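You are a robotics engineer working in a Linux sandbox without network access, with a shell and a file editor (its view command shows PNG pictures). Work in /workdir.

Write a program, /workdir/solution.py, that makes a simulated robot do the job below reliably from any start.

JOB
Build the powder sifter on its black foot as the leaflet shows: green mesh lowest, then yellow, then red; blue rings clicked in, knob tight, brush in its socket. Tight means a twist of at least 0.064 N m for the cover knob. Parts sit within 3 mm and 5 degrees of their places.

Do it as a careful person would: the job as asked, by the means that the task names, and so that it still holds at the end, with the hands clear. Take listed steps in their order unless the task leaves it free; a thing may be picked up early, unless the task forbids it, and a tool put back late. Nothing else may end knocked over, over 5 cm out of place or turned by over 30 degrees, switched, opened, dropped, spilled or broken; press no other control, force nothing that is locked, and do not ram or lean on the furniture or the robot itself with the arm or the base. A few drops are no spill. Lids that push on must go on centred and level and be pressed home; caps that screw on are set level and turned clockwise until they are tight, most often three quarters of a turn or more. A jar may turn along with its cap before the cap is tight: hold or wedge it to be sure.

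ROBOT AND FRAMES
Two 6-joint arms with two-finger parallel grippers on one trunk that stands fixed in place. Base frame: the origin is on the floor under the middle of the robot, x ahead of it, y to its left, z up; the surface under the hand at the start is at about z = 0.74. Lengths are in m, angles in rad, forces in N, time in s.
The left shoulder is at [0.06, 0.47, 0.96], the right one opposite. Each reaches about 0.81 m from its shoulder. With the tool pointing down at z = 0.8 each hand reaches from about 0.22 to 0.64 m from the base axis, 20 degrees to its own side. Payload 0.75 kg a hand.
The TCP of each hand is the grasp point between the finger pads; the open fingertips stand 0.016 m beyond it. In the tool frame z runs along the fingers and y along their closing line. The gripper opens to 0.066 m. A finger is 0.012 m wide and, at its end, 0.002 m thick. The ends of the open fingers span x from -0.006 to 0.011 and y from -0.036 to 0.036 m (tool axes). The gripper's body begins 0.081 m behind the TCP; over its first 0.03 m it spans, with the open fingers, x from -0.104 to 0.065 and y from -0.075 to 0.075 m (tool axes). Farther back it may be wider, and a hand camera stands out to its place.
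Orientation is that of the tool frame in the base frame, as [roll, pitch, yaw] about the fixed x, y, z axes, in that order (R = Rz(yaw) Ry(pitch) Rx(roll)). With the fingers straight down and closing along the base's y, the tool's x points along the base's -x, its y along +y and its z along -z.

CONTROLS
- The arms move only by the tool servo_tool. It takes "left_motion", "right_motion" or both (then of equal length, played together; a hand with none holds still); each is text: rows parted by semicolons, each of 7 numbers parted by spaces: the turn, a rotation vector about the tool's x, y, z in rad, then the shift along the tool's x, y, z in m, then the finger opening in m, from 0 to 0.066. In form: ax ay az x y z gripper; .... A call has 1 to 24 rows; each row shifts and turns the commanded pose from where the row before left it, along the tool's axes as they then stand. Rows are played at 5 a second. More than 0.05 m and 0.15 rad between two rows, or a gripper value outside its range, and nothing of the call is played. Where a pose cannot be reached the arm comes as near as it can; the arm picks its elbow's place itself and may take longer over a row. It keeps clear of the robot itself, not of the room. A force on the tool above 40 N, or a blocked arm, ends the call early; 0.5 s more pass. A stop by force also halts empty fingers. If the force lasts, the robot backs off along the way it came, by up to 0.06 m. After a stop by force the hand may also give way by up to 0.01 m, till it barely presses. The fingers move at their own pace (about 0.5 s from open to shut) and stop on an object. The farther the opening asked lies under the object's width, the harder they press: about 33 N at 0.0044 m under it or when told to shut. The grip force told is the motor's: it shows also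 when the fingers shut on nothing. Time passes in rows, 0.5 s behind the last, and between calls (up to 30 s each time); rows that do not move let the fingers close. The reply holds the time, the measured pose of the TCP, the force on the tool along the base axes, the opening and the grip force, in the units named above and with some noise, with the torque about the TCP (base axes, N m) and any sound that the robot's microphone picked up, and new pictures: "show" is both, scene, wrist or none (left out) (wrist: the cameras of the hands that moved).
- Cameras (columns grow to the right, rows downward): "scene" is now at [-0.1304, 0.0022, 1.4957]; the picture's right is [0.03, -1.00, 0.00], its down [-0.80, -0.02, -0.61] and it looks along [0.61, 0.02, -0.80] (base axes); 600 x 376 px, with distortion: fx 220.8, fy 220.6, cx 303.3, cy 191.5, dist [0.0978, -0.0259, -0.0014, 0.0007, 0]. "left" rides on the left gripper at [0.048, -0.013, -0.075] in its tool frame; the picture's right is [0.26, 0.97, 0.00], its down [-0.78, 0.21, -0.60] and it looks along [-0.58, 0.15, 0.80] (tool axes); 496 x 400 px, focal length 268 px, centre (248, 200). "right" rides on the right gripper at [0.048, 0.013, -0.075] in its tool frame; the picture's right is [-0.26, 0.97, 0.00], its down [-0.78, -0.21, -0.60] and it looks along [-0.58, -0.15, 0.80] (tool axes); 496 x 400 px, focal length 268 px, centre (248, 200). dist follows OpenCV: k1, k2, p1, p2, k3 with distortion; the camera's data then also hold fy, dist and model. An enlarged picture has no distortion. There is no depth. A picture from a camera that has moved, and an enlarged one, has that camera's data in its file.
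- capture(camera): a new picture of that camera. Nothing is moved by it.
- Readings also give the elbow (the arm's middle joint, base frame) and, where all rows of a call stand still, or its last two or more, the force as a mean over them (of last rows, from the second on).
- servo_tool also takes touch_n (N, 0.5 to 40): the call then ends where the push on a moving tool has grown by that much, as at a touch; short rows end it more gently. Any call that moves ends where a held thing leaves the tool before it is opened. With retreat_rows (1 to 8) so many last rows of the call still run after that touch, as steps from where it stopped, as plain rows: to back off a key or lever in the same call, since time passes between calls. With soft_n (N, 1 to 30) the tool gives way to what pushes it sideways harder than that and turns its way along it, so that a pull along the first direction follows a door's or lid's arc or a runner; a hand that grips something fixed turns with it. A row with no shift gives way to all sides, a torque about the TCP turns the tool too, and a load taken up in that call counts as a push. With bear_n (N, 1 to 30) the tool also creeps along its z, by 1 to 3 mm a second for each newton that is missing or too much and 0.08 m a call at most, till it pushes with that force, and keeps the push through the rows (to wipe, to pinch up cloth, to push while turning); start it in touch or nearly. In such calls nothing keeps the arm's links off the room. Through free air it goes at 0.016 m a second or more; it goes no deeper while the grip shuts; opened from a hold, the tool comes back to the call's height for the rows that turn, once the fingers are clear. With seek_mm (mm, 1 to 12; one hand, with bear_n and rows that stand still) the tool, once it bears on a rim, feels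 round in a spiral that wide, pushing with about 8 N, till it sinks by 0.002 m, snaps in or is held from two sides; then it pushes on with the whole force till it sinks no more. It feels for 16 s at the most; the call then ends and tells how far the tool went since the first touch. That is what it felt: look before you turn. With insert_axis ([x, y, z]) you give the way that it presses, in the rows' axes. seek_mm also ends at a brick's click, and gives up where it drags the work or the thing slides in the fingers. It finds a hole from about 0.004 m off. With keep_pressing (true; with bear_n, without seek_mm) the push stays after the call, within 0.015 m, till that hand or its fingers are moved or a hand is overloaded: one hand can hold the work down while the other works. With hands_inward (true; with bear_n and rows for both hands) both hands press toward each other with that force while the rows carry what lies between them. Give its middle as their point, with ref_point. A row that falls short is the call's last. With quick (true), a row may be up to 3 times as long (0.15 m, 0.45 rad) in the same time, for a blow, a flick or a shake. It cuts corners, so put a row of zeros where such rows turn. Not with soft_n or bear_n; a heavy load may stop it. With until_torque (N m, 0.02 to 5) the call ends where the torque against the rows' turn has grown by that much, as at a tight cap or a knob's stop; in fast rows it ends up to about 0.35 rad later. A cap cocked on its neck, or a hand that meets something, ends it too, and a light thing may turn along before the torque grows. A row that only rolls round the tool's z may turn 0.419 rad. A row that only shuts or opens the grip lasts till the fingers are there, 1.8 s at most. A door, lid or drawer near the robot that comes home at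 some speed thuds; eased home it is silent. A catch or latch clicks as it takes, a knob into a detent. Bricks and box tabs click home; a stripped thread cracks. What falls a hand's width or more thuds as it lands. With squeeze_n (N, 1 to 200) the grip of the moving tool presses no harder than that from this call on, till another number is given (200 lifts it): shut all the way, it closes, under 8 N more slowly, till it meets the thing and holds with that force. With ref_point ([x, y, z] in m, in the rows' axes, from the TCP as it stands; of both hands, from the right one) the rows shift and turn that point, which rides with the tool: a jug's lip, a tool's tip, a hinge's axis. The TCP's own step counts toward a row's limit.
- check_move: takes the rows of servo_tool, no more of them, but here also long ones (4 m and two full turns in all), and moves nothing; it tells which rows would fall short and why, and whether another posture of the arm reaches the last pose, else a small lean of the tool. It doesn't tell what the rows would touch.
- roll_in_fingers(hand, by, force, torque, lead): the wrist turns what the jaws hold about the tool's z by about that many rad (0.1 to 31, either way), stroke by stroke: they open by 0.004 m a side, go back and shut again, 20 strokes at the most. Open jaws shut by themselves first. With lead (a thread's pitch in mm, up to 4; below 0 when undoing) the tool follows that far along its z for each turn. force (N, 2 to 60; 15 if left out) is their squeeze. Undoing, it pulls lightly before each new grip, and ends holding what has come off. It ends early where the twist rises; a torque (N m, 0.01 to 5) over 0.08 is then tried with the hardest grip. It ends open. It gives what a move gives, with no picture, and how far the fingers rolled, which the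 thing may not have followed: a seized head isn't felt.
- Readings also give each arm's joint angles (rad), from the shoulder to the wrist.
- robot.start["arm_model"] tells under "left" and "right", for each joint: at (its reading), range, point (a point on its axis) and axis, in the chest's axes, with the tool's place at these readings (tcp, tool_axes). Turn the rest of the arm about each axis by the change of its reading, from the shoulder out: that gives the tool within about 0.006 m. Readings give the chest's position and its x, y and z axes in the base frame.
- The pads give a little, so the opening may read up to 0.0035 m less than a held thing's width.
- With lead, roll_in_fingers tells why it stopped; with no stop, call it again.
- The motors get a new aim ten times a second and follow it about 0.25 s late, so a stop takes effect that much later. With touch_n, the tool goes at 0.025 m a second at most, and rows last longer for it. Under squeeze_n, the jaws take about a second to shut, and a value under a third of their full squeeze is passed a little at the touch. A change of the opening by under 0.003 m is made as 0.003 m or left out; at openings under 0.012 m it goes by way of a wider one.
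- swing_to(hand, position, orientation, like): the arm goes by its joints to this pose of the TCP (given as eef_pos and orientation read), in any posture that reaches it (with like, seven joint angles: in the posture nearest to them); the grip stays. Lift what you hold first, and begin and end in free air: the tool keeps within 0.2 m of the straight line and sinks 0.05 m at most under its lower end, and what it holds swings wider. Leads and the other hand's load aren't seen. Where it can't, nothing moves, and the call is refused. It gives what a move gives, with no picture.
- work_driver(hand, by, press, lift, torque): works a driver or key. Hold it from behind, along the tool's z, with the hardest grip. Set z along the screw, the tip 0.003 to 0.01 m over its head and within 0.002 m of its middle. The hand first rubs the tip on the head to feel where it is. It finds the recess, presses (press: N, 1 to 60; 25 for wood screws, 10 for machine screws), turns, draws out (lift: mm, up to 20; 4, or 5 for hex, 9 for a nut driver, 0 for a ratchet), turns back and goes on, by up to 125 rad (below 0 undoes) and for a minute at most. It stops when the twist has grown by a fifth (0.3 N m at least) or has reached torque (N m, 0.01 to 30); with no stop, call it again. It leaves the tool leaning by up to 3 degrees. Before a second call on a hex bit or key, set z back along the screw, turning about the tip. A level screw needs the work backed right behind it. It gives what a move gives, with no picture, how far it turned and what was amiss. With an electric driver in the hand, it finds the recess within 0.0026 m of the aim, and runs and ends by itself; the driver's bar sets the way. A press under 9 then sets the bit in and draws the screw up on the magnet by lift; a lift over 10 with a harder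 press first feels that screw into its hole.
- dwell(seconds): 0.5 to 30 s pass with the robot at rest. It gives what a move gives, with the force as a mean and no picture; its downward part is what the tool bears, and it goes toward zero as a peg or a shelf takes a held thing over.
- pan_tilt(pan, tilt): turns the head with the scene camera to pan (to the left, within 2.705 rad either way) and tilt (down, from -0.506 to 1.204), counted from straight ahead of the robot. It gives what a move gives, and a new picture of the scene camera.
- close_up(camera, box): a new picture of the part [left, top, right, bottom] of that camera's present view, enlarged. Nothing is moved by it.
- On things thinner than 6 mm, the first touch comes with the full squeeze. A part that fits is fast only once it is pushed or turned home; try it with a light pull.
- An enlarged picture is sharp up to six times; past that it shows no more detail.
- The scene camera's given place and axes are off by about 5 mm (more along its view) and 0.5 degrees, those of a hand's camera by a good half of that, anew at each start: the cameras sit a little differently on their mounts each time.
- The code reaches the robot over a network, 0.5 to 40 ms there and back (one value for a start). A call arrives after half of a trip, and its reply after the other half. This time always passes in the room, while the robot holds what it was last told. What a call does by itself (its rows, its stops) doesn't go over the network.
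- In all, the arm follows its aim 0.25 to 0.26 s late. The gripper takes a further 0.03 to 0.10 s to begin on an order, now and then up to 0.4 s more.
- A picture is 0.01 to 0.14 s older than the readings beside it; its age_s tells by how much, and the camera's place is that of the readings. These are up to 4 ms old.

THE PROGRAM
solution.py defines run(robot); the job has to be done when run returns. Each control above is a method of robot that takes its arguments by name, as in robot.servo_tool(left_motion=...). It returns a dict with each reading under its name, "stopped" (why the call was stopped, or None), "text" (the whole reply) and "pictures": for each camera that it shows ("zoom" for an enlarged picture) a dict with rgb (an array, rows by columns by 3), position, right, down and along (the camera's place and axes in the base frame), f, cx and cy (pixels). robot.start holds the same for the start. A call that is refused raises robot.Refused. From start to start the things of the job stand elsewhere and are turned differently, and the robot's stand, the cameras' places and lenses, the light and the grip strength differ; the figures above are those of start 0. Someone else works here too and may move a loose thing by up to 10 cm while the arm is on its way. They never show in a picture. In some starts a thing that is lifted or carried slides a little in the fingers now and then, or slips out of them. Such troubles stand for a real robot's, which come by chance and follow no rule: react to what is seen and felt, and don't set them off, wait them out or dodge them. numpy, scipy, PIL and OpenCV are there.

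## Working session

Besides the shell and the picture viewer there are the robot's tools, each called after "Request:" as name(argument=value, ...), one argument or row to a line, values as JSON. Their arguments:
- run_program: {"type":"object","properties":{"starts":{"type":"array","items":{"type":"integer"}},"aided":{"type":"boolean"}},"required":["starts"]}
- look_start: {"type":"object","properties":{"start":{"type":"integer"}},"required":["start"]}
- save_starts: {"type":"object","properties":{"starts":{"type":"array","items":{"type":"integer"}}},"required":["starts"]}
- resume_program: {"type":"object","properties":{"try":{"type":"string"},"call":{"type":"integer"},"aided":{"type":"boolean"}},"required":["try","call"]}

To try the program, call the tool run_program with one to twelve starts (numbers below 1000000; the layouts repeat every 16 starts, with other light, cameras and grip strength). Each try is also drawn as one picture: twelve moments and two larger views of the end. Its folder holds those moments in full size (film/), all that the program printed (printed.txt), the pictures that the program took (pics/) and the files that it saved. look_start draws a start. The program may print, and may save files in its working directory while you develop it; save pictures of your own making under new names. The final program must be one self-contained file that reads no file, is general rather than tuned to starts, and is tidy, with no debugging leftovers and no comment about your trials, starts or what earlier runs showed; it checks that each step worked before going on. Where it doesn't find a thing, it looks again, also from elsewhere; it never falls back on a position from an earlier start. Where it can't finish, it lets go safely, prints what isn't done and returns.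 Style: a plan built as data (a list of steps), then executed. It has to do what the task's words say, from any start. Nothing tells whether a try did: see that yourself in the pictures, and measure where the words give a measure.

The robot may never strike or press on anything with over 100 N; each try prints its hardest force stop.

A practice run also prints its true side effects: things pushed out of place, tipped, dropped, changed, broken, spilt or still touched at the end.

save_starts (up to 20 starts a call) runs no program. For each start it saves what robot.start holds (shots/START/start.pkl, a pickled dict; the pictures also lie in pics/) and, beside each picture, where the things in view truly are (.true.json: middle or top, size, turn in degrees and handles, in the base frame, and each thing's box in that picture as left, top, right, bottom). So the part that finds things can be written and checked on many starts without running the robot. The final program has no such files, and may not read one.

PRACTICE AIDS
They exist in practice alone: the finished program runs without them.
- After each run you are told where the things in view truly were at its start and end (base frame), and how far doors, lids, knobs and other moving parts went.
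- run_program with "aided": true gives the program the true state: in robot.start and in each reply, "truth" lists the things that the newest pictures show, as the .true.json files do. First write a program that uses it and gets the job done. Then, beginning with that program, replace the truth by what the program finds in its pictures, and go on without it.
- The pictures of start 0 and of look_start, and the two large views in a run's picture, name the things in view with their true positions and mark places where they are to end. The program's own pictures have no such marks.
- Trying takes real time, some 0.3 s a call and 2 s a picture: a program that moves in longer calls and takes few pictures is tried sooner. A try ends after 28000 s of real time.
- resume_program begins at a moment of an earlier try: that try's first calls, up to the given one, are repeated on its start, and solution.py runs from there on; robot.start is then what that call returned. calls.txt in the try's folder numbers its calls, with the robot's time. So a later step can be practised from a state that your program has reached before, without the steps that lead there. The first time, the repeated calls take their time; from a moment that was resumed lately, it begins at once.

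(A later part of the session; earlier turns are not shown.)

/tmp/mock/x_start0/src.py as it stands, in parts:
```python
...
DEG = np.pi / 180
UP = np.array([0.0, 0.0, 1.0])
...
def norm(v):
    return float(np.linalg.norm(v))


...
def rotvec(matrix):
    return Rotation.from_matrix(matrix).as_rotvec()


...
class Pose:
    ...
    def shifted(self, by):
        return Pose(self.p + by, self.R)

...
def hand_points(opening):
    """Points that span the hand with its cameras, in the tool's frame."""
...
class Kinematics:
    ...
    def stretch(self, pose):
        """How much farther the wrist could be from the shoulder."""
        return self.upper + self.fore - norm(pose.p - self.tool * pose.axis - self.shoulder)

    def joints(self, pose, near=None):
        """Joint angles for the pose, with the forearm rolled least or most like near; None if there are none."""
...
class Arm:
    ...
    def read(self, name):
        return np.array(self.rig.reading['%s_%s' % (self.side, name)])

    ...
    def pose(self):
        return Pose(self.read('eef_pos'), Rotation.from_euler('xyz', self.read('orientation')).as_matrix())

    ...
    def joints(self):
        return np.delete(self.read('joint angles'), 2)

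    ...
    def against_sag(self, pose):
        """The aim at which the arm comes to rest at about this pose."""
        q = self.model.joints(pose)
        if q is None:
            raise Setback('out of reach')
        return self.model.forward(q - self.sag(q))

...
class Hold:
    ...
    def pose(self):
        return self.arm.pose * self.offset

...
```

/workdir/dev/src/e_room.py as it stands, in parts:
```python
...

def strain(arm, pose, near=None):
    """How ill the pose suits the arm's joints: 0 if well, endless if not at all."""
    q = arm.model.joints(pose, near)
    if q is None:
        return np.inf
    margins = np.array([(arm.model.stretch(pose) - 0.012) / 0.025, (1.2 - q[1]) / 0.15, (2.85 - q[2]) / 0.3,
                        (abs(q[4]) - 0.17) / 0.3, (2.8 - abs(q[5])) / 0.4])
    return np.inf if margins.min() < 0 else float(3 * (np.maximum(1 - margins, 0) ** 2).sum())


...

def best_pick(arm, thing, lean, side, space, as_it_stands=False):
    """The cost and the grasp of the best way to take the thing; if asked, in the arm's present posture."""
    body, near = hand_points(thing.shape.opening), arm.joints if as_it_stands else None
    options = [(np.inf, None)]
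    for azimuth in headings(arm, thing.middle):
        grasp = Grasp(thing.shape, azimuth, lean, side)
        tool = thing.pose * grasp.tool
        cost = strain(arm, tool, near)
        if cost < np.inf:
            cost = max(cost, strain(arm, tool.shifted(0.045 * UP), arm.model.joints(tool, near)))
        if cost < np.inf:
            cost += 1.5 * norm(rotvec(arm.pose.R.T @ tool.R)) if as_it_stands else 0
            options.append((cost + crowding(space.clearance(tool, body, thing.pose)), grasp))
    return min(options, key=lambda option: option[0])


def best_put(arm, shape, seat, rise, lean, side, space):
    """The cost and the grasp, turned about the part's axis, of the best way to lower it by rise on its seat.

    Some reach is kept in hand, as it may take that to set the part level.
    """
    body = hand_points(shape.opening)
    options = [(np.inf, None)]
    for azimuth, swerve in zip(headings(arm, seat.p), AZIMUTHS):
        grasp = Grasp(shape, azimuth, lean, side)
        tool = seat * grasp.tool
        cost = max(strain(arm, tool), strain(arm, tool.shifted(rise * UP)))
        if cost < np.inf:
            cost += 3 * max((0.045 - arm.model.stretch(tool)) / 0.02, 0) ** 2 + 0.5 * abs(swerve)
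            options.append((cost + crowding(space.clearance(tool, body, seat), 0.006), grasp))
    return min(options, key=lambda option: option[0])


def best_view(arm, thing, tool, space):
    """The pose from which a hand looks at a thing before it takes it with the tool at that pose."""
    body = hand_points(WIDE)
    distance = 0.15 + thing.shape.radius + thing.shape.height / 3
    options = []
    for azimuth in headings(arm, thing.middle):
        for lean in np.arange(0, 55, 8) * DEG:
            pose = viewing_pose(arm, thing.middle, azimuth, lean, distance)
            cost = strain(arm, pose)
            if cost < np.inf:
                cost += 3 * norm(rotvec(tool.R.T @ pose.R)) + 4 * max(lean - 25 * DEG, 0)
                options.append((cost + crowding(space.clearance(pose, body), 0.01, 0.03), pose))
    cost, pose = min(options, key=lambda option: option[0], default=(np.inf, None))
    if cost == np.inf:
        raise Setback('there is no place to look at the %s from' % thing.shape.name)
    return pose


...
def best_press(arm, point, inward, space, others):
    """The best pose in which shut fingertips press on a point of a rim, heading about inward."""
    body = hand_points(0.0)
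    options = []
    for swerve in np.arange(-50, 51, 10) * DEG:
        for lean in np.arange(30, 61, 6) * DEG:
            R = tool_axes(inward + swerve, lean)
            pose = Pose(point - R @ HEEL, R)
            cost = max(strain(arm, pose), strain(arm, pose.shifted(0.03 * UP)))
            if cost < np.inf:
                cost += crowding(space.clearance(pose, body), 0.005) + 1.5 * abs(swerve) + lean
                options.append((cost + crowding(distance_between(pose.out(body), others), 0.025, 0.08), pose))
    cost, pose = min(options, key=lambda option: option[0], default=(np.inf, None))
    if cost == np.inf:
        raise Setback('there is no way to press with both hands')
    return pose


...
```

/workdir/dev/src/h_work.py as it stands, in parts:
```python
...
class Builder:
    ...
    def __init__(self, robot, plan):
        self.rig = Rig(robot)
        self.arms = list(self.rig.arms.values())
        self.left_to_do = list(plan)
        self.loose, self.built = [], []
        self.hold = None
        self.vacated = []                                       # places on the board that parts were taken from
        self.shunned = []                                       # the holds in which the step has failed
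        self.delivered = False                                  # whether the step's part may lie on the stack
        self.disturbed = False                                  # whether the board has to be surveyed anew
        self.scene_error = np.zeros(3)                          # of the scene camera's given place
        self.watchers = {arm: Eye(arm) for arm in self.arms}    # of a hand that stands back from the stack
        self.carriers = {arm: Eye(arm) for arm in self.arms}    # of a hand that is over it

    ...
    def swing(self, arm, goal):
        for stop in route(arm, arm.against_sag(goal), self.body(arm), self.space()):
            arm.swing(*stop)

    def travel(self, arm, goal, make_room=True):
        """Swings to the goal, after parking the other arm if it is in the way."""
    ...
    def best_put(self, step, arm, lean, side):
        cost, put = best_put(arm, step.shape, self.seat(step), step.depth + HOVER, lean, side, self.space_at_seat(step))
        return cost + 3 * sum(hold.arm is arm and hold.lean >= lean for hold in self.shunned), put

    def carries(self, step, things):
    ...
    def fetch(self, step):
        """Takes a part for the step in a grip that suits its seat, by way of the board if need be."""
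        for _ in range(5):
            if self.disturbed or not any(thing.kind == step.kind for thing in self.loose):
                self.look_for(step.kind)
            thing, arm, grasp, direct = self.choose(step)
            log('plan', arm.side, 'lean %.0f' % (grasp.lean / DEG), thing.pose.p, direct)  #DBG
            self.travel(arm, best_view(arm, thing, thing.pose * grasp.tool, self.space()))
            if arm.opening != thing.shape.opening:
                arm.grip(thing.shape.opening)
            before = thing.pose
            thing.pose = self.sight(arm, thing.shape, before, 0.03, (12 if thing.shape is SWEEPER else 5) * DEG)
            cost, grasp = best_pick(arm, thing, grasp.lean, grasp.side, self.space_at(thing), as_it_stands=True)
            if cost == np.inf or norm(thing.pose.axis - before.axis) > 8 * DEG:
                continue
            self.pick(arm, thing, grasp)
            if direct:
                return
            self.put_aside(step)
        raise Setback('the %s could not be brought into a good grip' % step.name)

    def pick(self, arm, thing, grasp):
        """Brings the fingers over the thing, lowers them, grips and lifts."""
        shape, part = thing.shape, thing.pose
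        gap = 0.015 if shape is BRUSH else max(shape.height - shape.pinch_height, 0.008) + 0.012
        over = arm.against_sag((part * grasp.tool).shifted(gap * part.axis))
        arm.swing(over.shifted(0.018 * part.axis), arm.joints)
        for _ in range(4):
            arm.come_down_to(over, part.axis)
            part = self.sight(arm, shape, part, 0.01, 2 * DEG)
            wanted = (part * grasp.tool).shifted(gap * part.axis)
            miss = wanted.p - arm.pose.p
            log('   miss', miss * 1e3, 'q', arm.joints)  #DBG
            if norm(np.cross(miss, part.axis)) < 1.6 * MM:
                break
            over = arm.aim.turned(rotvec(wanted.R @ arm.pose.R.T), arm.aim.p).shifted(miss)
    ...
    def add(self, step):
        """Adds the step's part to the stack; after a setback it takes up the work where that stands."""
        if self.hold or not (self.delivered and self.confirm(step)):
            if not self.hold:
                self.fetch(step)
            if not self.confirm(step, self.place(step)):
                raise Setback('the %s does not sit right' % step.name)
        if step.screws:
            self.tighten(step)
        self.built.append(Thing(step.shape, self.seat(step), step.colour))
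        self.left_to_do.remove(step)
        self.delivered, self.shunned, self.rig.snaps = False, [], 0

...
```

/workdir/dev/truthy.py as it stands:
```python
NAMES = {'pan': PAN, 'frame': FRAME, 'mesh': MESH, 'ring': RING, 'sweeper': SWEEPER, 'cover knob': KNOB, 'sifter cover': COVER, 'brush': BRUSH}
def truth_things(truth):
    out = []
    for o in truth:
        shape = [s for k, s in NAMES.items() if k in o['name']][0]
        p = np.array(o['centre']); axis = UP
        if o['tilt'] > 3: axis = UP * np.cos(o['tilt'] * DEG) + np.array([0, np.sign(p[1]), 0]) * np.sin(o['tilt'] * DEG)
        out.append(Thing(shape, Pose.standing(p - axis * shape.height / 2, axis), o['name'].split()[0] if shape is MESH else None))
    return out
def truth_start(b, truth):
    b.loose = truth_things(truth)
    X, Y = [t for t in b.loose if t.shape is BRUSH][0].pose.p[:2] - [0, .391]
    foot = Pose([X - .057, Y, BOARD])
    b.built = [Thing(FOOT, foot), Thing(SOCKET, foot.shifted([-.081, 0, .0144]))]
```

```bash
cd /workdir/dev; cat src/c_vision.py; cat build.py mockall.sh; ls src *.py | tr '\n' ' '
```

```text
# ------------------------------------------------------------------ vision

class View:
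    """A picture with its camera, whose x runs right, y down and z along the line of sight."""

    def __init__(self, picture):
        self.rgb = picture['rgb']
        self.size = np.array(self.rgb.shape[1::-1])
        axes = np.column_stack([picture[k] for k in ('right', 'down', 'along')])
        self.pose = Pose(picture['position'], Rotation.from_matrix(axes).as_matrix())
        self.f = np.array([picture['f'], picture.get('fy', picture['f'])])
        self.centre = np.array([picture['cx'], picture['cy']]) - 0.5
        self.dist = np.array(picture.get('dist', np.zeros(5)), float)
        self.blinds = []

    @cached_property
    def tones(self):
        """The picture in square-root brightness, which evens out the grain."""
        return cv2.GaussianBlur(np.sqrt(self.rgb.astype(np.float32) / 255), (0, 0), 0.7)

    @cached_property
    def grain(self):
        return np.percentile(np.linalg.norm(self.tones[::3, 2:] - self.tones[::3, :-2], axis=-1), 40) / 2

    def within(self, frame):
        """The same view, with its places told in another frame."""
        view, change = copy.copy(self), frame.inverse()
        view.pose, view.blinds = change * self.pose, [(shape, change * pose) for shape, pose in self.blinds]
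        return view

    def project(self, points):
        local = self.pose.into(points)
        xy = local[..., :2] / np.maximum(local[..., 2:], 1e-3)
        if self.dist.any():
            k1, k2, p1, p2, k3 = self.dist
            x, y = xy[..., 0], xy[..., 1]
            r2 = np.minimum(x * x + y * y, 2.6)
            gain = 1 + r2 * (k1 + r2 * (k2 + r2 * k3))
            xy = np.stack([x * gain + 2 * p1 * x * y + p2 * (r2 + 2 * x * x),
                           y * gain + p1 * (r2 + 2 * y * y) + 2 * p2 * x * y], -1)
        return xy * self.f + self.centre

    def on_level(self, pixel, z):
        """The point at height z that shows at the pixel; for pictures with no distortion."""
        ray = self.pose.R @ np.append((np.asarray(pixel) - self.centre) / self.f, 1.0)
        return self.pose.p + ray * (z - self.pose.p[2]) / ray[2]

    def scale(self, point):
        """Pixels for each metre at the point."""
        return self.f[0] / max(self.pose.into(point)[2], 0.03)

    def holds(self, pixels, margin=2):
        return np.all((pixels >= margin) & (pixels <= self.size - 1 - margin), axis=-1)


def sample(image, pixels):
    """Values of the image at any array of fractional pixels."""
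    flat = pixels.reshape(-1, 2).astype(np.float32)
    padded = np.concatenate([flat, np.zeros((-len(flat) % 1024, 2), np.float32)]).reshape(-1, 1024, 2)
    values = cv2.remap(image, padded, None, cv2.INTER_LINEAR, borderMode=cv2.BORDER_REPLICATE)
    return values.reshape((-1,) + image.shape[2:])[:len(flat)].reshape(pixels.shape[:-1] + image.shape[2:])


def hidden_by(shape, pose, points, eye):
    """Which of the points the shape hides from the eye."""
    start, eye = pose.into(points), pose.into(eye)
    ray = unit(eye - start)
    rise = np.where(abs(ray[:, 2]) < 1e-6, 1e-6, ray[:, 2])
    a = (ray[:, :2] ** 2).sum(1) + 1e-12
    b = (ray[:, :2] * start[:, :2]).sum(1)
    c = (start[:, :2] ** 2).sum(1)
    hidden = np.zeros(len(points), bool)
    for inner, outer, low, high in shape.tubes + np.array([0.25, -0.25, 0.15, -0.15]) * MM:
        ends = np.sort([(low - start[:, 2]) / rise, (high - start[:, 2]) / rise], axis=0)
        first, last = np.maximum(ends[0], 0.6 * MM), ends[1]
        nearest, at_first, at_last = (a * t * t + 2 * b * t + c
                                      for t in (np.clip(-b / a, first, np.maximum(first, last)), first, last))
        hidden |= (last > first) & (nearest < outer ** 2) & (np.maximum(at_first, at_last) > inner ** 2)
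    for faces in shape.hulls:
        at_start, at_eye = start @ faces[:, :3].T + faces[:, 3], faces[:, :3] @ eye + faces[:, 3]
        crossing = at_start / (at_start - at_eye + 1e-12)
        hidden |= (np.where(at_start > at_eye, crossing, 0).max(1, initial=0)
                   < np.where(at_start > at_eye, 1, crossing).min(1, initial=1))
    return hidden


def outline(shape, pose, view, hiders=(), anywhere=False):
    """Points on the edges that the view shows of the shape: places, directions, edge numbers."""
    spacing = max(5.0 / view.scale(pose.p), 0.35 * MM)
    points, ways, numbers = [], [], []
    for number, (r, z) in enumerate(shape.rims):
        angle = np.linspace(0, 2 * np.pi, int(np.clip(2 * np.pi * r / spacing, 16, 130)), endpoint=False)
        cos, sin = np.cos(angle), np.sin(angle)
        points.append(np.column_stack([r * cos, r * sin, z + 0 * cos]))
        ways.append(np.column_stack([-sin, cos, 0 * cos]))
        numbers.append(np.full(len(angle), number))
    eye = pose.into(view.pose.p)
    for number, (r, low, high) in enumerate(shape.walls, len(shape.rims)):
        if norm(eye[:2]) > 1.1 * r:
            z = np.linspace(low, high, int(np.clip((high - low) / spacing, 2, 24)) + 2)[1:-1]
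            for side in (-1, 1):
                points.append(r * heading(azimuth_of(eye) + side * np.arccos(r / norm(eye[:2]))) + z[:, None] * UP)
                ways.append(np.tile(UP, (len(z), 1)))
                numbers.append(np.full(len(z), number))
    for start, end in shape.lines:
        points.append(np.linspace(start, end, int(np.clip(norm(end - start) / spacing, 4, 30)) + 2)[1:-1])
        ways.append(np.tile(unit(end - start), (len(points[-1]), 1)))
        numbers.append(np.full(len(points[-1]), -1))
    points, ways, numbers = pose.out(np.vstack(points)), np.vstack(ways) @ pose.R.T, np.concatenate(numbers)
    pixels = view.project(points)
    seen = (view.holds(pixels, 3) | anywhere) & (view.pose.into(points)[:, 2] > 0.015)
    for body, place in [(shape, pose), *hiders, *(() if anywhere else view.blinds)]:
        seen &= ~hidden_by(body, place, points, view.pose.p)
    return points[seen], ways[seen], numbers[seen]


class EdgeSearch:
    """The edges found across a shape's outline, and how a change of pose would shift that outline.

    A change is five numbers: a shift, and turns about the base's x and y through the shape's middle.
    """
    KEPT = 6

    def __init__(self, shape, pose, views, hiders, spread):
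        self.middle = pose.raised(shape.middle).p
        self.reach = 4.0
        scans = [self.scan(shape, pose, view, hiders, spread) for view in views]
        self.slopes, self.found, self.strength = (np.vstack(rows) for rows in zip(*scans))

    def scan(self, shape, pose, view, hiders, spread):
        points, ways, numbers = outline(shape, pose, view, hiders)
        if len(points) < 15:
            raise Setback('the %s is out of sight' % shape.name)
        pixels = view.project(points)
        along = unit(view.project(points + 1e-5 * ways) - pixels)
        across = np.column_stack([along[:, 1], -along[:, 0]])
        self.numbers, self.pixels, self.across = numbers, pixels, across  #DBG
        pull = np.column_stack([((view.project(points + 1e-5 * e) - pixels) * across).sum(1) / 1e-5 for e in np.eye(3)])
        slopes = np.hstack([pull, np.cross(points - self.middle, pull)[:, :2]])
        reach = np.ceil(np.clip(2.2 * np.percentile(np.linalg.norm(slopes * spread, axis=1), 75), 4, 70))
        self.reach = max(self.reach, reach)
        steps = np.arange(-reach - 1, reach + 1.1, 0.5)
        lines = pixels[:, None] + steps[:, None] * across[:, None]
        strips = np.stack([sample(view.tones, lines + t * along[:, None]) for t in (-2.4, -0.8, 0.8, 2.4)])
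        rises = strips[:, :, 2:] - strips[:, :, :-2]
        mean = rises.mean(0)
        power = np.linalg.norm(mean, axis=-1)
        clutter = np.linalg.norm(rises - mean, axis=-1).mean(0)
        peak = (power[:, 1:-1] > power[:, :-2]) & (power[:, 1:-1] >= power[:, 2:]) & view.holds(lines[:, 2:-2])
        floor = max(min(2.0 * np.percentile(power, 40), 5.0 * view.grain), 0.003)
        clean = np.maximum(power - 0.7 * clutter - 0.4 * floor, 0)[:, 1:-1]
        strength = np.where(peak, clean / (clean + 1.5 * floor), 0)
        best = np.argsort(-strength, axis=1)[:, :self.KEPT]
        before, at, after = (np.take_along_axis(power, best + k, 1) for k in range(3))
        between = np.clip((before - after) / np.minimum(before - 2 * at + after, -1e-9), -1, 1)
        return slopes, steps[best + 2] + 0.25 * between, np.take_along_axis(strength, best, 1)

    def agreement(self, changes, blur):
        """For each change and point, the support by the best edge and the pixels that are missing to it."""
        gaps = self.found - (changes @ self.slopes.T)[..., None]
        support = self.strength * np.exp(-0.5 * (gaps / blur) ** 2)
        best = support.argmax(-1)[..., None]
        return np.take_along_axis(support, best, -1)[..., 0], np.take_along_axis(gaps, best, -1)[..., 0]

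    def screen(self, changes, blur):
        """The summed support of very many changes, by table."""
        steps = np.arange(-self.reach - 2, self.reach + 2)
        table = (self.strength[..., None] * np.exp(-0.5 * ((self.found[..., None] - steps) / blur) ** 2)).max(1)
        every = slice(None, None, max(1, len(table) // 220))
        index = np.clip(np.rint(changes @ self.slopes[every].T - steps[0]), 0, len(steps) - 1).astype(int)
        return table[every][np.arange(index.shape[1]), index].sum(1)

    def settle(self, changes, blurs, wanted, spread):
        """Draws each change to the edges near it, and weakly to the wanted change."""
        for blur in blurs:
            weights, gaps = self.agreement(changes, blur)
            weights = weights / (2.0 * blur) ** 2
            normal = (weights[:, None, :] * self.slopes.T) @ self.slopes + np.diag(spread ** -2.0)
            pulls = (weights * gaps) @ self.slopes + (wanted - changes) / spread ** 2
            changes = changes + np.linalg.solve(normal, pulls[..., None])[..., 0]
        return changes, normal


def likely_places(shape, guess, view, reach, count, hiders=()):
    """Poses shifted across the line of sight, by up to reach, at which the outline best meets edges."""
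    points, ways, _ = outline(shape, guess, view, hiders, anywhere=True)
    middle = guess.raised(shape.middle).p
    shrink = min(1.0, 1 / (view.scale(middle) * max(0.6 * MM, shape.radius / 45)))
    small = cv2.GaussianBlur(cv2.resize(view.tones, None, fx=shrink, fy=shrink, interpolation=cv2.INTER_AREA), (0, 0), 0.7)
    gx, gy = cv2.Sobel(small, cv2.CV_32F, 1, 0, ksize=1), cv2.Sobel(small, cv2.CV_32F, 0, 1, ksize=1)
    xx, xy, yy = (gx * gx).sum(-1), (gx * gy).sum(-1), (gy * gy).sum(-1)
    norming = xx + yy + 9 * max(np.median(xx + yy), 1e-5)
    span = int(np.ceil(reach * view.scale(middle) * shrink))
    pixels = (view.project(points) + 0.5) * shrink - 0.5
    along = unit(view.project(points + 1e-5 * ways) - view.project(points))
    pad = span + 1
    first, second = (np.pad(cv2.GaussianBlur(field / norming, (0, 0), 0.8), 2 * pad) for field in (yy - xx, -2 * xy))
    votes = np.zeros((2 * span + 1,) * 2, np.float32)
    for (u, v), (a, b) in zip(np.rint(pixels).astype(int), along):
        if -pad < u < small.shape[1] + pad - 1 and -pad < v < small.shape[0] + pad - 1:
            window = np.s_[v + 2 * pad - span:v + 2 * pad + span + 1, u + 2 * pad - span:u + 2 * pad + span + 1]
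            votes += (a * a - b * b) * first[window] + 2 * a * b * second[window]
    tops = np.argwhere(votes == cv2.dilate(votes, np.ones((9, 9), np.uint8)))
    tops = tops[np.argsort(-votes[tuple(tops.T)])[:count]]
    sight = unit(middle - view.pose.p)
    places = []
    for v, u in (tops - span) / shrink:
        shift = view.pose.R @ np.array([u, v, 0]) / view.scale(middle)
        places.append(guess.shifted(shift - sight * (shift @ sight)))
    return places


class Fit:
    """A fitted pose with the share of its outline that edges bear out and its likely error."""

    def __init__(self, pose, score, count, error):
        self.pose, self.score, self.count, self.error = pose, score, count, error


def fit(shape, guess, views, shift, tilt, hiders=()):
    """Finds the shape in the views near the guess, which may be off by about that shift and tilt."""
    spread = np.concatenate([np.broadcast_to(shift, 3), np.broadcast_to(tilt, 2)]).astype(float)
    random = np.random.default_rng(0)
    first = guess.raised(shape.middle).p
    pose, tolerance = guess, spread
    for round_number in range(4):
        search = EdgeSearch(shape, pose, views, hiders, tolerance)
        wanted = np.concatenate([first - search.middle, swing_between(pose.axis, guess.axis)[:2]])
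        changes, coarse = np.zeros((1, 5)), 1.0
        if round_number < 2:
            coarse = max(search.reach / 14, 1.2)
            changes = random.normal(size=(9000, 5)) * tolerance * random.uniform(0.4, 1.15, (9000, 1))
            changes = changes[np.argsort(-search.screen(changes, coarse))[:48]]
            changes[-1] = 0
        changes, normals = search.settle(changes, np.geomspace(coarse * 1.2, 0.6, 10), wanted, spread)
        support = search.agreement(changes, 0.8)[0]
        best = np.argmax(support.sum(1) - 0.6 * (((changes - wanted) / spread) ** 2).sum(1))
        pose = pose.turned(np.append(changes[best, 3:], 0), search.middle).shifted(changes[best, :3])
        tolerance = np.minimum(spread, np.array([2 * MM] * 3 + [2 * DEG] * 2)) * (1.0 if round_number == 0 else 0.15)
    error = np.sqrt(np.diag(np.linalg.inv(normals[best])))
    result = Fit(pose, float(support[best].mean()), support.shape[1], error)
    result.search = search  #DBG
    record_fit(shape, guess, views[-1], shift, tilt, hiders, result)  #DBG
    return result


def fits_from(guesses, shape, view, shift, tilt, hiders):
    """The fits from those of the guesses that the view shows."""
    fits = []
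    for guess in guesses:
        try:
            fits.append(fit(shape, guess, [view], shift, tilt, hiders))
        except Setback:
            continue
    return fits


def find(shape, guess, view, reach, tilt, hiders=()):
    """As fit, for a guess that may be far off."""
    sight = abs(unit(guess.raised(shape.middle).p - view.pose.p))
    shift = min(0.25 * shape.radius, 4 * MM) + sight * min(0.4 * reach, 5 * MM)
    fits = fits_from(likely_places(shape, guess, view, reach, 3), shape, view, shift, tilt, hiders)
    if not fits:
        raise Setback('the %s is out of sight' % shape.name)
    return max(fits, key=lambda found: found.score * np.sqrt(found.count))
"""build.py final | dev [experiment.py] | lib"""
import sys,glob
def text(mode,extra=None):
    s=''.join(open(f).read() for f in sorted(glob.glob('/workdir/dev/src/*.py')))
    if mode=='final':
        return ''.join(l for l in s.splitlines(True) if '#DBG' not in l).rstrip()+'\n'
    s+=open('/workdir/dev/dbg.py').read()
    if extra: s+=open(extra).read()
    if mode=='dev': s+='\nrun = spied(run)\n'
    return s
if __name__=='__main__':
    open('/workdir/solution.py','w').write(text(*sys.argv[1:]))
#!/bin/bash
# mockall.sh SEED RATE
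(for s in 0 1 2 3 4 5 6 7; do python mock.py $s $1 $2; done) > /tmp/m1.txt 2>&1 & (for s in 8 9 10 11 12 13 14 15; do python mock.py $s $1 $2; done) > /tmp/m2.txt 2>&1; wait; cat /tmp/m1.txt /tmp/m2.txt | grep -v 'is built'
for s in $(seq 0 15); do echo $s $(grep -e ' plan ' /tmp/mock/x_start$s/log.txt | awk '{printf "%s%s%s ", toupper(substr($4,1,1)), $6, ($NF=="True"?"":"*")}'); done
build.py dbg.py fing.py geo.py k0.py k1.py lg.py lib.py mk.py mock.py mont.py prof.py prof2.py refine.py state.py t1.py t10.py t11.py t12.py t13.py t14.py t15.py t16.py t17.py t18.py t19.py t2.py t20.py t21.py t22.py t23.py t24.py t25.py t26.py t27.py t3.py t4.py t5.py t6.py t7.py t8.py t9.py truthy.py x1.py x10.py x2.py x3.py x4.py x4_body.py x5.py x5_body.py x6.py x6f.py x7.py x7f.py x8.py x9.py x9_body.py x_base.py x_tmp.py  src: a_head.py b_parts.py c_vision.py d_arm.py e_room.py f_survey.py g_place.py h_work.py z_main.py 
```

```bash
cd /workdir/dev; cat mock.py; cat dbg.py; cat /tmp/e1.py
```

```text
"""Kinematic stand-in for the robot with faked vision, to exercise the logic: mock.py START SEED FAULT_RATE [experiment.py]"""
import sys, os, json, pickle, time
sys.path.insert(0, '/workdir/dev')
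import build as _b
start, seed, rate = int(sys.argv[1]), int(sys.argv[2]), float(sys.argv[3])
src = _b.text('lib', *sys.argv[4:5])
os.makedirs(f'/tmp/mock/x_start{start}', exist_ok=True); os.chdir(f'/tmp/mock/x_start{start}'); open('log.txt', 'w'); open('src.py', 'w').write(src)
exec(compile(src, 'src.py', 'exec'))
exec(open('/workdir/dev/truthy.py').read())
rng = np.random.default_rng(seed)
def fault(k=1.0): return rng.random() < rate * k
record_view = lambda *a: None
S0 = pickle.load(open(f'/workdir/shots/{start % 16}/start.pkl', 'rb'))
parts = truth_things(json.load(open(f'/workdir/shots/{start % 16}/pics/000_scene.true.json'))['things'])
XY = {0: (.55, -.11), 5: (.6, -.11), 11: (.6, -.11), 6: (.55, -.01), 8: (.65, -.01), 9: (.6, -.06), 12: (.6, -.06), 10: (.6, .04), 14: (.6, .04)}.get(start % 16, (.6, -.01))
foot = Pose([XY[0] - .059, XY[1], BOARD]); stack = [Thing(FOOT, foot), Thing(SOCKET, foot.shifted(SOCKET_ON_FOOT))]
SEATS = {PAN: {FOOT: 14.4}, FRAME: {PAN: 29, RING: 12.3, FRAME: 30}, MESH: {FRAME: 25}, RING: {FRAME: 29.7}, SWEEPER: {MESH: 4}, COVER: {RING: 13.3, PAN: 30, FRAME: 31}, KNOB: {COVER: 29}, BRUSH: {SOCKET: -2.5}}
def note(*a): log('      WORLD', *a)
class Robot:
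    class Refused(Exception): pass
    def __init__(s):
        s.start = S0; s.t = 0; s.snap = False; s.presses = 0
        s.k = {h: Kinematics(S0['arm_model'][h], np.array(S0['chest position'])) for h in OTHER}
        s.q = {h: np.delete(S0[h + '_joint angles'], 2) for h in OTHER}
        s.aim = {h: s.k[h].forward(s.q[h]) for h in OTHER}; s.pose = dict(s.aim); s.width = {h: WIDE for h in OTHER}; s.held = {h: None for h in OTHER}
        s.bias = {h: Pose(rng.normal(size=3) * 0.004) for h in OTHER}
        s.mount = {h: s.pose[h].inverse() * View(S0['pictures'][h]).pose for h in OTHER}
    def true(s, h): return s.bias[h] * s.pose[h]
    def set(s, h, aim):
        s.aim[h] = aim; q = s.k[h].joints(aim, s.q[h])
        if q is None: note('unreachable row'); return
        a = Arm.__new__(Arm); a.model = s.k[h]; s.q[h] = q + a.sag(q); before = s.pose[h]; s.pose[h] = s.k[h].forward(s.q[h])
        if s.held[h]:
            t, off = s.held[h]
            if t.shape is KNOB and t in stack and s.squeeze < 100:
                t.pose = Pose(t.pose.p + UP * rotvec(s.pose[h].R @ before.R.T)[2] / 6.28 * 0.001); cover = [x for x in stack if x.shape is COVER][0]; t.pose.p[2] = max(t.pose.p[2], cover.pose.p[2] + 0.023)
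            else: t.pose = s.true(h) * off
    squeeze = 200
    def release(s, h):
        t, _ = s.held[h]; s.held[h] = None
        if t in stack: return
        for b in stack[::-1]:
            if b.shape in SEATS[t.shape]:
                seat = b.pose.raised(SEATS[t.shape][b.shape] * MM); d = t.pose.p - seat.p
                if norm(d[:2]) < 0.003 and d[2] < 0.02:
                    t.pose = seat; stack.append(t)
                    if fault(1.5) and t.shape is not RING: t.pose = Pose.standing(seat.p + [0.002, 0, 0.009], [0.09, 0, 1]); note('askew', t.shape.name)
                    note('seated', t.shape.name, d * 1e3); return
                break
        p = t.pose.p * [1, 1, 0] + UP * BOARD
        if norm(p - foot.p) < 0.12: p = foot.p + unit(p - foot.p + [-0.01, 0, 0]) * 0.13
        t.pose = Pose(p); note('on board', t.shape.name, p)
    def fingers(s, h, w):
        if s.held[h]:
            if w > s.held[h][0].shape.thickness: s.release(h); s.width[h] = w
            return
        if w < 0.002 < s.width[h]:
            for t in sorted(parts, key=lambda t: abs(t.pose.into(s.true(h).out(TIP))[2] - t.shape.pinch_height)):
                l = t.pose.into(s.true(h).out(TIP))
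                if abs(np.hypot(*l[:2]) - t.shape.pinch_radius) < 0.012 and abs(l[2] - t.shape.pinch_height) < 0.016:
                    if t in stack and s.squeeze > 100:
                        if t.shape is RING and s.presses == 0: break
                        stack.remove(t)
                    s.held[h] = (t, s.true(h).inverse() * t.pose); s.width[h] = t.shape.thickness - 0.0005; return
        s.width[h] = w
    def reply(s, stopped=None, pictures=None):
        r = dict(stopped=stopped, t=s.t, text='heard: snap' if s.snap else '', pictures=pictures or {}); s.snap = False
        for h in OTHER:
            r.update({h + '_eef_pos': s.pose[h].p, h + '_orientation': Rotation.from_matrix(s.pose[h].R).as_euler('xyz'), h + '_width': s.width[h], h + '_joint angles': np.insert(s.q[h], 2, 0),
                      h + '_wrist_force': [0, 0, 0], h + '_ft_torque': [0, 0, 0], h + '_grip_force': 0})
        return r
    def chance(s, h):
        if s.held[h] and s.held[h][0] not in stack and fault(0.3): note('slip'); s.release(h); s.width[h] = 0.0
    def swing_to(s, hand, position, orientation, like):
        if fault(0.3): raise s.Refused('no way')
        s.t += 2.5; s.q[hand] = np.delete(like, 2); s.set(hand, Pose(position, Rotation.from_euler('xyz', orientation).as_matrix())); s.chance(hand)
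        if not s.held[hand] and fault(0.2):
            t = min((t for t in parts if t not in stack), key=lambda t: norm(t.pose.p - s.pose[hand].p), default=None)
            if t and not any(x and x[0] is t for x in s.held.values()) and t.shape is not BRUSH:
                p = t.pose.p + heading(rng.random() * 7) * 0.08
                if all(norm((p - o.pose.p)[:2]) > 0.11 for o in parts + stack if o is not t): t.pose = Pose(p); note('moved', t.shape.name)
        return s.reply()
    def servo_tool(s, left_motion=None, right_motion=None, squeeze_n=None, touch_n=None, **k):
        s.squeeze = squeeze_n or s.squeeze; stop = None
        for h, m in (('left', left_motion), ('right', right_motion)):
            if not m: continue
            rows = np.array([r.split() for r in m.split(';')], float)
            if len(rows) > 24 or np.linalg.norm(rows[:, :3], axis=1).max() > 0.15 or np.linalg.norm(rows[:, 3:6], axis=1).max() > 0.05: note('BAD ROWS', rows); raise s.Refused('rows')
            for r in rows:
                s.t += 0.2; s.fingers(h, r[6]); s.set(h, s.aim[h] * Pose(r[3:6], turn(r[:3])))
                if fault(0.01) or (touch_n and s.held[h] and s.held[h][0].pose.p[2] < BOARD): stop = 'force'; s.aim[h] = s.pose[h]; note('stop'); break
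        if left_motion and right_motion:
            s.presses += 1
            if s.presses >= 3 and not fault(3) and len(rows) == 4: s.snap, s.presses = True, -1
        s.t += 0.5
        return s.reply(stop)
    def picture(s, camera):
        p = dict(S0['pictures'][camera]); p['true'] = s.true(camera) * s.mount[camera] if camera in OTHER else View(p).pose; return p
    def capture(s, camera): return s.reply(pictures={camera: s.picture(camera)})
    def close_up(s, camera, box): return s.reply(pictures={'zoom': s.picture(camera)})
    def pan_tilt(s, pan, tilt): return s.capture('scene')
    def dwell(s, seconds): s.t += seconds; return s.reply()
_init = View.__init__
def _new(self, picture): _init(self, picture); self.true = picture.get('true')
View.__init__ = _new
Rig.panorama = lambda self: self.look('scene')
Rig.measure_mount = lambda self, arm: None
def seen(view, t):
    p = view.pose * view.true.inverse() * t.pose
    return Pose.standing(p.p + rng.normal(size=3) * 0.00015, p.axis + rng.normal(size=3) * 0.002)
def find(shape, guess, view, reach, tilt, hiders=()):
    if fault(0.05): raise Setback('out of sight')
    ps = [seen(view, t) for t in parts + stack[:2] if t.shape.name == shape.name]
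    p = min(ps, key=lambda p: norm(p.p - guess.p))
    ok = norm(p.p - guess.p) < 1.3 * reach + 0.004 and not fault(0.15)
    r = Fit(guess.turned(swing_between(guess.axis, p.axis), guess.p).shifted(p.p - guess.p) if ok else guess, 0.6 if ok else 0.2, 200, np.ones(5) * 1e-4)
    log('   fit', shape.name, (r.pose.p - guess.p) * 1e3, r.score); return r
def fit(shape, guess, views, shift, tilt, hiders=()): return find(shape, guess, views[0], 2 * np.max(shift), tilt)
def search(view, kinds, known):
    kinds, out = list(kinds), []
    for t in parts + stack[:1]:
        if t.kind in kinds and (t not in stack or t.shape is FOOT) and not fault(1) and not any(k.kind == t.kind and norm(k.pose.p - t.pose.p) < 0.04 for k in known):
            kinds.remove(t.kind); out.append(Thing(t.shape, seen(view, t), t.kind[1]))
    return out
robot = Robot(); t0 = time.time()
run(Spy(robot))
print('start', start, 'seed', seed, 'sim %.0f s real %.0f s' % (robot.t, time.time() - t0), 'stack', len(stack) - 2, 'setbacks', open('log.txt').read().count('SETBACK'), 'bad rows', open('log.txt').read().count('BAD ROWS'))

import pickle, time
np.set_printoptions(precision=4, suppress=True, linewidth=220)
REC = dict(views=[], fits=[], arm=[], calls=[])
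STATE = dict(n=0, t=0, on=False, truth={})
def log(*a):
    if STATE['on']:
        with open('log.txt', 'a') as f:
            print('[%d %.0fs]' % (STATE['n'], STATE['t']), *a, file=f)
def pp(p): return (p.p.copy(), p.R.copy())
def record_view(rig, camera, view):
    if not STATE['on']: return
    view.id = len(REC['views'])
    cv2.imwrite('v%03d.png' % view.id, view.rgb[..., ::-1])
    REC['views'].append(dict(camera=camera, call=STATE['n'], pose=pp(view.pose), f=view.f, centre=view.centre, dist=view.dist,
        arms={s: (pp(a.pose), a.joints, a.width) for s, a in rig.arms.items()}, truth=rig.reading.get('truth')))
    if view.blinds: REC['views'][-1]['tool'] = pp(view.blinds[0][1])
def record_fit(shape, guess, view, shift, tilt, hiders, r):
    if not STATE['on']: return
    REC['fits'].append(dict(shape=shape.name, guess=pp(guess), view=getattr(view, 'id', -1), shift=shift, tilt=tilt, hiders=[(s.name, pp(p)) for s, p in hiders], pose=pp(r.pose), score=r.score))
    log('   fit#%d v%d %s' % (len(REC['fits']) - 1, getattr(view, 'id', -1), shape.name), 'p', np.round(r.pose.p, 4), 'd', np.round((r.pose.p - guess.p) * 1e3, 1), 'ax', np.round(r.pose.axis[:2] / DEG, 1), 'sc %.2f n %d' % (r.score, r.count), 'err %.2f %.2f' % (norm(r.error[:3]) * 1e3, norm(r.error[3:]) / DEG))
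def record_arm(arm, kind):
    if not STATE['on']: return
    REC['arm'].append(dict(side=arm.side, kind=kind, call=STATE['n'], aim=pp(arm.aim), qa=arm.model.joints(arm.aim, arm.joints), q=arm.joints, pose=pp(arm.pose), force=arm.read('wrist_force'), torque=arm.read('ft_torque'), width=arm.width, stopped=arm.rig.reading['stopped']))
class Spy:
    def __init__(s, robot):
        s._r = robot; s.start = robot.start; s.Refused = robot.Refused; STATE['on'] = True
    def __getattr__(s, name):
        def f(**k):
            STATE['n'] += 1
            try: r = getattr(s._r, name)(**k)
            except s.Refused as e:
                log('REFUSED', name, e); raise
            STATE['t'] = r.get('t', STATE['t'])
            extra = [l for l in r['text'].split('\n') if l and not l.startswith(('t:', 'left_', 'right_', 'chest', 'head pan', 'stops so far')) and 'joints allow' not in l]
            if extra and name not in ('capture', 'close_up'): log('   TEXT', name, extra)
            for o in r.get('truth') or []: pass
            REC['calls'].append((name, k, {a: b for a, b in r.items() if a not in ('pictures', 'text')}))
            return r
        return f
def dump():
    pickle.dump(REC, open('rec.pkl', 'wb'))
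def spied(main):
    def run(robot):
        t = time.time()
        try: main(Spy(robot))
        except Exception:
            import traceback; log(traceback.format_exc()); print(traceback.format_exc()[-120:])
        finally:
            log('real time %.0f' % (time.time() - t)); dump()
    return run
_solve=Arm.solve
def solve(self,pose):
    try: return _solve(self,pose)
    except Setback:
        import traceback
        lim=self.model.limits; self.model.limits=lim*2; log('SOLVE',self.joints,self.model.joints(pose,self.joints),[f.name+':'+f.line[:60] for f in traceback.extract_stack()[-3:-1]]); self.model.limits=lim; raise
Arm.solve=solve
_route=route
def route(arm,aim,body,space):
    stops=_route(arm,aim,body,space)
    ps=poses_along(arm,stops); c=[space.clearance(p,body) for p in ps]; i=int(np.argmin(c))
    if c[i]<0.01 and c[i]<min(c[0],c[-1])-0.004:
        pts=ps[i].out(body); g=np.minimum(space.gaps(pts),pts[:,2]-BOARD); j=g.argmin()
        log('ROUTE',len(stops),'at',i,'of',len(ps),'c %.0f'%(c[i]*1e3),'tool',ps[i].p,'point',pts[j],'body',body[j],'q0',arm.joints,'q1',stops[-1][1],'from',ps[0].p,'to',ps[-1].p)
    return stops
```

```bash
cd /workdir/dev; time python mock.py 10 1 0 /tmp/e1.py; grep -v -e 'fit#' -e ' option ' /tmp/mock/x_start10/log.txt | grep -n -e STEP -e SETBACK -e ' plan ' -e SOLVE -e ROUTE -e ' miss' | sed -n 1,70p | cut -c1-230
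```

```text
Stopped, as the right arm does not reach. Not done: yellow mesh, ring, sweeper, frame, red mesh, ring, sweeper, cover, knob, brush.
start 10 seed 1 sim 307 s real 5 s stack 6 setbacks 8 bad rows 0
8:[13 15s] STEP pan
10:[13 15s] plan left lean 30 [0.5056 0.2895 0.7521] True
13:[19 24s]    miss [ 0.3383 -0.3519 -0.3875] q [ 0.2229  0.8956  1.0622  0.4976  1.3914 -2.0524]
30:[41 50s] STEP frame
32:[41 50s] plan left lean 30 [0.3325 0.0508 0.7515] True
35:[47 59s]    miss [ 0.2083 -0.0126  0.0285] q [ 0.7904  0.7895  1.2712  0.5921  1.0834 -1.7146]
52:[71 90s] STEP green mesh
54:[71 90s] plan left lean 30 [ 0.3693 -0.0883  0.752 ] True
57:[78 102s]    miss [-0.157  -0.0098  0.1827] q [ 0.9487  0.9708  0.967   0.4924  0.8891 -1.0711]
74:[101 130s] STEP ring
76:[101 130s] plan right lean 41 [ 0.5984 -0.3922  0.7522] True
79:[107 139s]    miss [-0.3781  0.2662  0.2171] q [-0.1172  0.9361  1.1323  0.8237  1.0358 -1.7294]
94:[128 166s]    presser miss [ -0.2384  -0.3227 -18.2197]
96:[130 169s]    presser miss [ 0.2037 -0.3939 -8.0473]
103:[141 187s] STEP sweeper
105:[141 187s] plan left lean 30 [0.5223 0.4328 0.7519] True
108:[147 196s]    miss [0.0276 0.2446 0.4686] q [ 0.2964  0.5591  1.8087 -0.7601  0.7586  1.8219]
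141:[174 223s] STEP frame
143:[174 223s] plan left lean 30 [0.3645 0.2805 0.7513] True
146:[180 232s]    miss [ 0.639   0.4159 -0.2143] q [ 0.3529  0.5331  1.7671  0.5396  1.1151 -2.2623]
165:[204 261s] STEP yellow mesh
167:[204 261s] plan right lean 46 [ 0.3802 -0.4187  0.7503] True
169:[208 267s] SOLVE [ 0.3741  0.1567  2.6285 -2.0378  0.474   2.9642] [ 0.3934  0.236   2.6162 -2.1414  0.5145  3.1025] ['pick:arm.come_down_to(over, part.axis)', 'come_down_to:now, q = self.solve(self.aim), self.solve(aim)']
170:[208 267s] SETBACK the right arm does not reach
172:[208 267s] plan right lean 46 [ 0.3841 -0.4184  0.7485] True
174:[211 272s] SOLVE [ 0.3789  0.1596  2.6286 -2.0329  0.4807  2.9626] [ 0.3977  0.2391  2.6161 -2.1356  0.5206  3.0998] ['pick:arm.come_down_to(over, part.axis)', 'come_down_to:now, q = self.solve(self.aim), self.solve(aim)']
175:[211 272s] SETBACK the right arm does not reach
177:[211 272s] plan right lean 46 [ 0.384  -0.4186  0.7481] True
179:[214 277s] SOLVE [ 0.3778  0.158   2.6269 -2.0262  0.4767  2.9533] [ 0.3967  0.2371  2.6147 -2.1305  0.5163  3.0921] ['pick:arm.come_down_to(over, part.axis)', 'come_down_to:now, q = self.solve(self.aim), self.solve(aim)']
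180:[214 277s] SETBACK the right arm does not reach
182:[214 277s] plan right lean 46 [ 0.384  -0.4185  0.7483] True
184:[217 282s] SOLVE [ 0.3742  0.1585  2.6301 -2.0462  0.4772  2.9747] [ 0.3935  0.2381  2.6176 -2.1482  0.518   3.1114] ['pick:arm.come_down_to(over, part.axis)', 'come_down_to:now, q = self.solve(self.aim), self.solve(aim)']
185:[217 282s] SETBACK the right arm does not reach
187:[217 282s] plan right lean 46 [ 0.3842 -0.4186  0.7482] True
189:[220 287s] SOLVE [ 0.3746  0.1574  2.6292 -2.0399  0.4754  2.9672] [ 0.3938  0.2368  2.6168 -2.1431  0.5159  3.1049] ['pick:arm.come_down_to(over, part.axis)', 'come_down_to:now, q = self.solve(self.aim), self.solve(aim)']
190:[220 287s] SETBACK the right arm does not reach
192:[220 287s] plan right lean 46 [ 0.384  -0.4185  0.7483] True
194:[223 292s] SOLVE [ 0.3765  0.1583  2.6258 -2.0225  0.4749  2.9483] [ 0.3954  0.2373  2.6138 -2.1276  0.5143  3.0878] ['pick:arm.come_down_to(over, part.axis)', 'come_down_to:now, q = self.solve(self.aim), self.solve(aim)']
195:[223 292s] SETBACK the right arm does not reach
197:[223 292s] plan right lean 46 [ 0.3839 -0.4188  0.7481] True
199:[226 297s] SOLVE [ 0.3759  0.1589  2.6265 -2.0276  0.4756  2.9541] [ 0.3949  0.238   2.6143 -2.132   0.5153  3.0929] ['pick:arm.come_down_to(over, part.axis)', 'come_down_to:now, q = self.solve(self.aim), self.solve(aim)']
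200:[226 297s] SETBACK the right arm does not reach
202:[226 297s] plan right lean 46 [ 0.384  -0.4188  0.748 ] True
204:[229 302s] SOLVE [ 0.3763  0.1581  2.6272 -2.0299  0.4768  2.9573] [ 0.3952  0.2373  2.6149 -2.1337  0.5166  3.0955] ['pick:arm.come_down_to(over, part.axis)', 'come_down_to:now, q = self.solve(self.aim), self.solve(aim)']
205:[229 302s] SETBACK the right arm does not reach
real	0m5.644s
user	0m5.803s
sys	0m0.040s
```

```bash
cd /workdir/dev; cp -r src src_r20; python - <<'E'
import re
def sub(f,a,b):
    s=open('src/'+f).read(); assert s.count(a)==1,(f,a,s.count(a)); open('src/'+f,'w').write(s.replace(a,b))
sub('e_room.py','''def strain(arm, pose, near=None):
    """How ill the pose suits the arm's joints: 0 if well, endless if not at all."""
    q = arm.model.joints(pose, near)
    if q is None:
        return np.inf
    margins = np.array([(arm.model.stretch(pose) - 0.012) / 0.025, (1.2 - q[1]) / 0.15, (2.85 - q[2]) / 0.3,
                        (abs(q[4]) - 0.17) / 0.3, (2.8 - abs(q[5])) / 0.4])
    return np.inf if margins.min() < 0 else float(3 * (np.maximum(1 - margins, 0) ** 2).sum())
''','''def strain(arm, pose):
    """How ill the pose suits the arm's joints: 0 if well, endless if not at all."""
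    q = arm.model.joints(pose)
    if q is None:
        return np.inf
    margins = np.array([(arm.model.stretch(pose) - 0.012) / 0.025, (1.2 - q[1]) / 0.15, (2.85 - q[2]) / 0.3,
                        (1.45 - abs(q[3])) / 0.2, (abs(q[4]) - 0.17) / 0.3, (2.8 - abs(q[5])) / 0.4])
    return np.inf if margins.min() < 0 else float(3 * (np.maximum(1 - margins, 0) ** 2).sum())


def strain_along(arm, pose, rise):
    """As strain, for the way from the pose straight up by rise, on which the wrist must not turn over."""
    worst = max(strain(arm, pose), strain(arm, pose.shifted(rise * UP)))
    return worst if worst < np.inf and wrist_travel(arm, pose, arm.model.joints(pose.shifted(rise * UP))) < 1 else np.inf


def wrist_travel(arm, pose, joints):
    """How far the wrist's joints have to turn from those angles to the pose."""
    return norm((arm.model.joints(pose) - joints)[3:])
''')
sub('e_room.py','''def best_pick(arm, thing, lean, side, space, as_it_stands=False):
    """The cost and the grasp of the best way to take the thing; if asked, in the arm's present posture."""
    body, near = hand_points(thing.shape.opening), arm.joints if as_it_stands else None
''','''def best_pick(arm, thing, lean, side, space, as_it_stands=False):
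    """The cost and the grasp of the best way to take the thing; if asked, from the arm's present posture."""
    body = hand_points(thing.shape.opening)
''')
sub('e_room.py','''        cost = strain(arm, tool, near)
        if cost < np.inf:
            cost = max(cost, strain(arm, tool.shifted(0.045 * UP), arm.model.joints(tool, near)))
        if cost < np.inf:
            cost += 1.5 * norm(rotvec(arm.pose.R.T @ tool.R)) if as_it_stands else 0
''','''        cost = strain_along(arm, tool, 0.045)
        if cost < np.inf:
            cost += 1.2 * wrist_travel(arm, tool, arm.joints) if as_it_stands else 0
''')
sub('e_room.py','''        cost = max(strain(arm, tool), strain(arm, tool.shifted(rise * UP)))
''','''        cost = strain_along(arm, tool, rise)
''')
sub('e_room.py','''            cost = max(strain(arm, pose), strain(arm, pose.shifted(0.03 * UP)))
''','''            cost = strain_along(arm, pose, 0.03)
''')
sub('e_room.py','''                cost += 3 * norm(rotvec(tool.R.T @ pose.R)) + 4 * max(lean - 25 * DEG, 0)
''','''                cost += 2 * norm(rotvec(tool.R.T @ pose.R)) + wrist_travel(arm, pose, arm.model.joints(tool))
                cost += 4 * max(lean - 25 * DEG, 0)
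''')
sub('h_work.py','''        over = arm.against_sag((part * grasp.tool).shifted(gap * part.axis))
        arm.swing(over.shifted(0.018 * part.axis), arm.joints)
''','''        self.swing(arm, (part * grasp.tool).shifted((gap + 0.018) * part.axis))
        over = arm.against_sag((part * grasp.tool).shifted(gap * part.axis))
''')
sub('h_work.py','''        self.shunned = []                                       # the holds in which the step has failed
''','''        self.tried = []                                         # the grips (arm, lean, side) tried in this step
        self.shunned = []                                       # the holds in which its part would not go in
''')
sub('h_work.py','''        return cost + 3 * sum(hold.arm is arm and hold.lean >= lean for hold in self.shunned), put
''','''        cost += 0.7 * self.tried.count((arm, lean, side))
        return cost + 3 * sum(hold.arm is arm and hold.lean >= lean for hold in self.shunned), put
''')
sub('h_work.py','''            self.travel(arm, best_view(''','''            self.tried.append((arm, grasp.lean, grasp.side))
            self.travel(arm, best_view(''')
sub('h_work.py','''        self.delivered, self.shunned, self.rig.snaps = False, [], 0''','''        self.delivered, self.tried, self.shunned, self.rig.snaps = False, [], [], 0''')
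E
./mockall.sh 1 0 2>&1 | cut -c1-200; grep -h SETBACK /tmp/mock/*/log.txt | cut -d' ' -f3- | sort | uniq -c
```

```text
start 0 seed 1 sim 1117 s real 14 s stack 16 setbacks 0 bad rows 0
start 1 seed 1 sim 1024 s real 8 s stack 16 setbacks 0 bad rows 0
start 2 seed 1 sim 1077 s real 10 s stack 16 setbacks 0 bad rows 0
start 3 seed 1 sim 1051 s real 9 s stack 16 setbacks 0 bad rows 0
start 4 seed 1 sim 1039 s real 9 s stack 16 setbacks 0 bad rows 0
start 5 seed 1 sim 1146 s real 13 s stack 16 setbacks 0 bad rows 0
start 6 seed 1 sim 1012 s real 10 s stack 16 setbacks 0 bad rows 0
start 7 seed 1 sim 1049 s real 10 s stack 16 setbacks 0 bad rows 0
start 8 seed 1 sim 1178 s real 10 s stack 16 setbacks 0 bad rows 0
start 9 seed 1 sim 1143 s real 12 s stack 16 setbacks 0 bad rows 0
start 10 seed 1 sim 1012 s real 9 s stack 16 setbacks 0 bad rows 0
start 11 seed 1 sim 1105 s real 11 s stack 16 setbacks 0 bad rows 0
start 12 seed 1 sim 1118 s real 13 s stack 16 setbacks 0 bad rows 0
start 13 seed 1 sim 1044 s real 9 s stack 16 setbacks 0 bad rows 0
start 14 seed 1 sim 1020 s real 8 s stack 16 setbacks 0 bad rows 0
start 15 seed 1 sim 1049 s real 9 s stack 16 setbacks 0 bad rows 0
0 R36 R0 R12 R0 R12 R30 R12 R0 R12 L22* R12 R12 R12 L22* R12 L22* R12 R12 L41
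1 L36 R30 R30 R30 R30 L41 R36 R36 L41 L41 R36 R36 L41 L46 R41 L36
2 L36 R30 R30 R30 R30 L41 R36 R36 L41 L41 R36 R36 L22* R36 L46 R41 L36
3 L36 R30 R30 R30 R30 L41 R36 R36 L41 L41 R36 R36 L41 L46 R41 L36
4 L36 R30 R30 R30 R30 L41 R36 R36 L41 L41 R36 R36 L41 L46 R41 L36
5 R46 R12 R22 R12 R22 R46 R22 R12 L22* R22 L22* R22 R22 R22 L22* R22 L30* R22 R22 L46
6 L30 R22 R22 R22 R22 L30 R30 R22 L30 L30 R30 R30 L36 L36 R30 L36
7 L36 R30 R30 R30 R30 L41 R36 R36 L41 L41 R36 R36 L46 L46 R41 L36
8 L46 R46 R41 R41 R41 L46 R46 R46 L46 L22* R46 R46 R46 L22* R46 L22* R46 R46 L36
9 L46 R22 R22 R22 R22 L46 R30 R22 L46 L22* R30 R30 R30 L22* R30 L22* R30 R30 L41
10 L30 L30 L30 R41 L30 L30 R46 R46 L30 L30 R46 R46 R46 L41 R46 L36
11 R12 R12 R22 R12 R22 R36 R22 R12 R22 L22* R22 R22 R22 L22* R22 R41 R22 L46
12 L46 R22 R22 R22 R22 L46 R30 R22 R30 L22* R30 R30 R30 L22* R30 L36* R30 R30 L41
13 L36 R30 R30 R30 R30 L41 R36 R36 L41 L41 R36 R36 L41 L46 R41 L36
14 L30 L30 L30 R41 L30 L30 R46 R46 L30 L30 R46 R46 R46 L46 R46 L36
15 R30 R30 R30 R30 R30 L41 R36 R36 L41 L41 R36 R36 L41 L46 R41 L36
```

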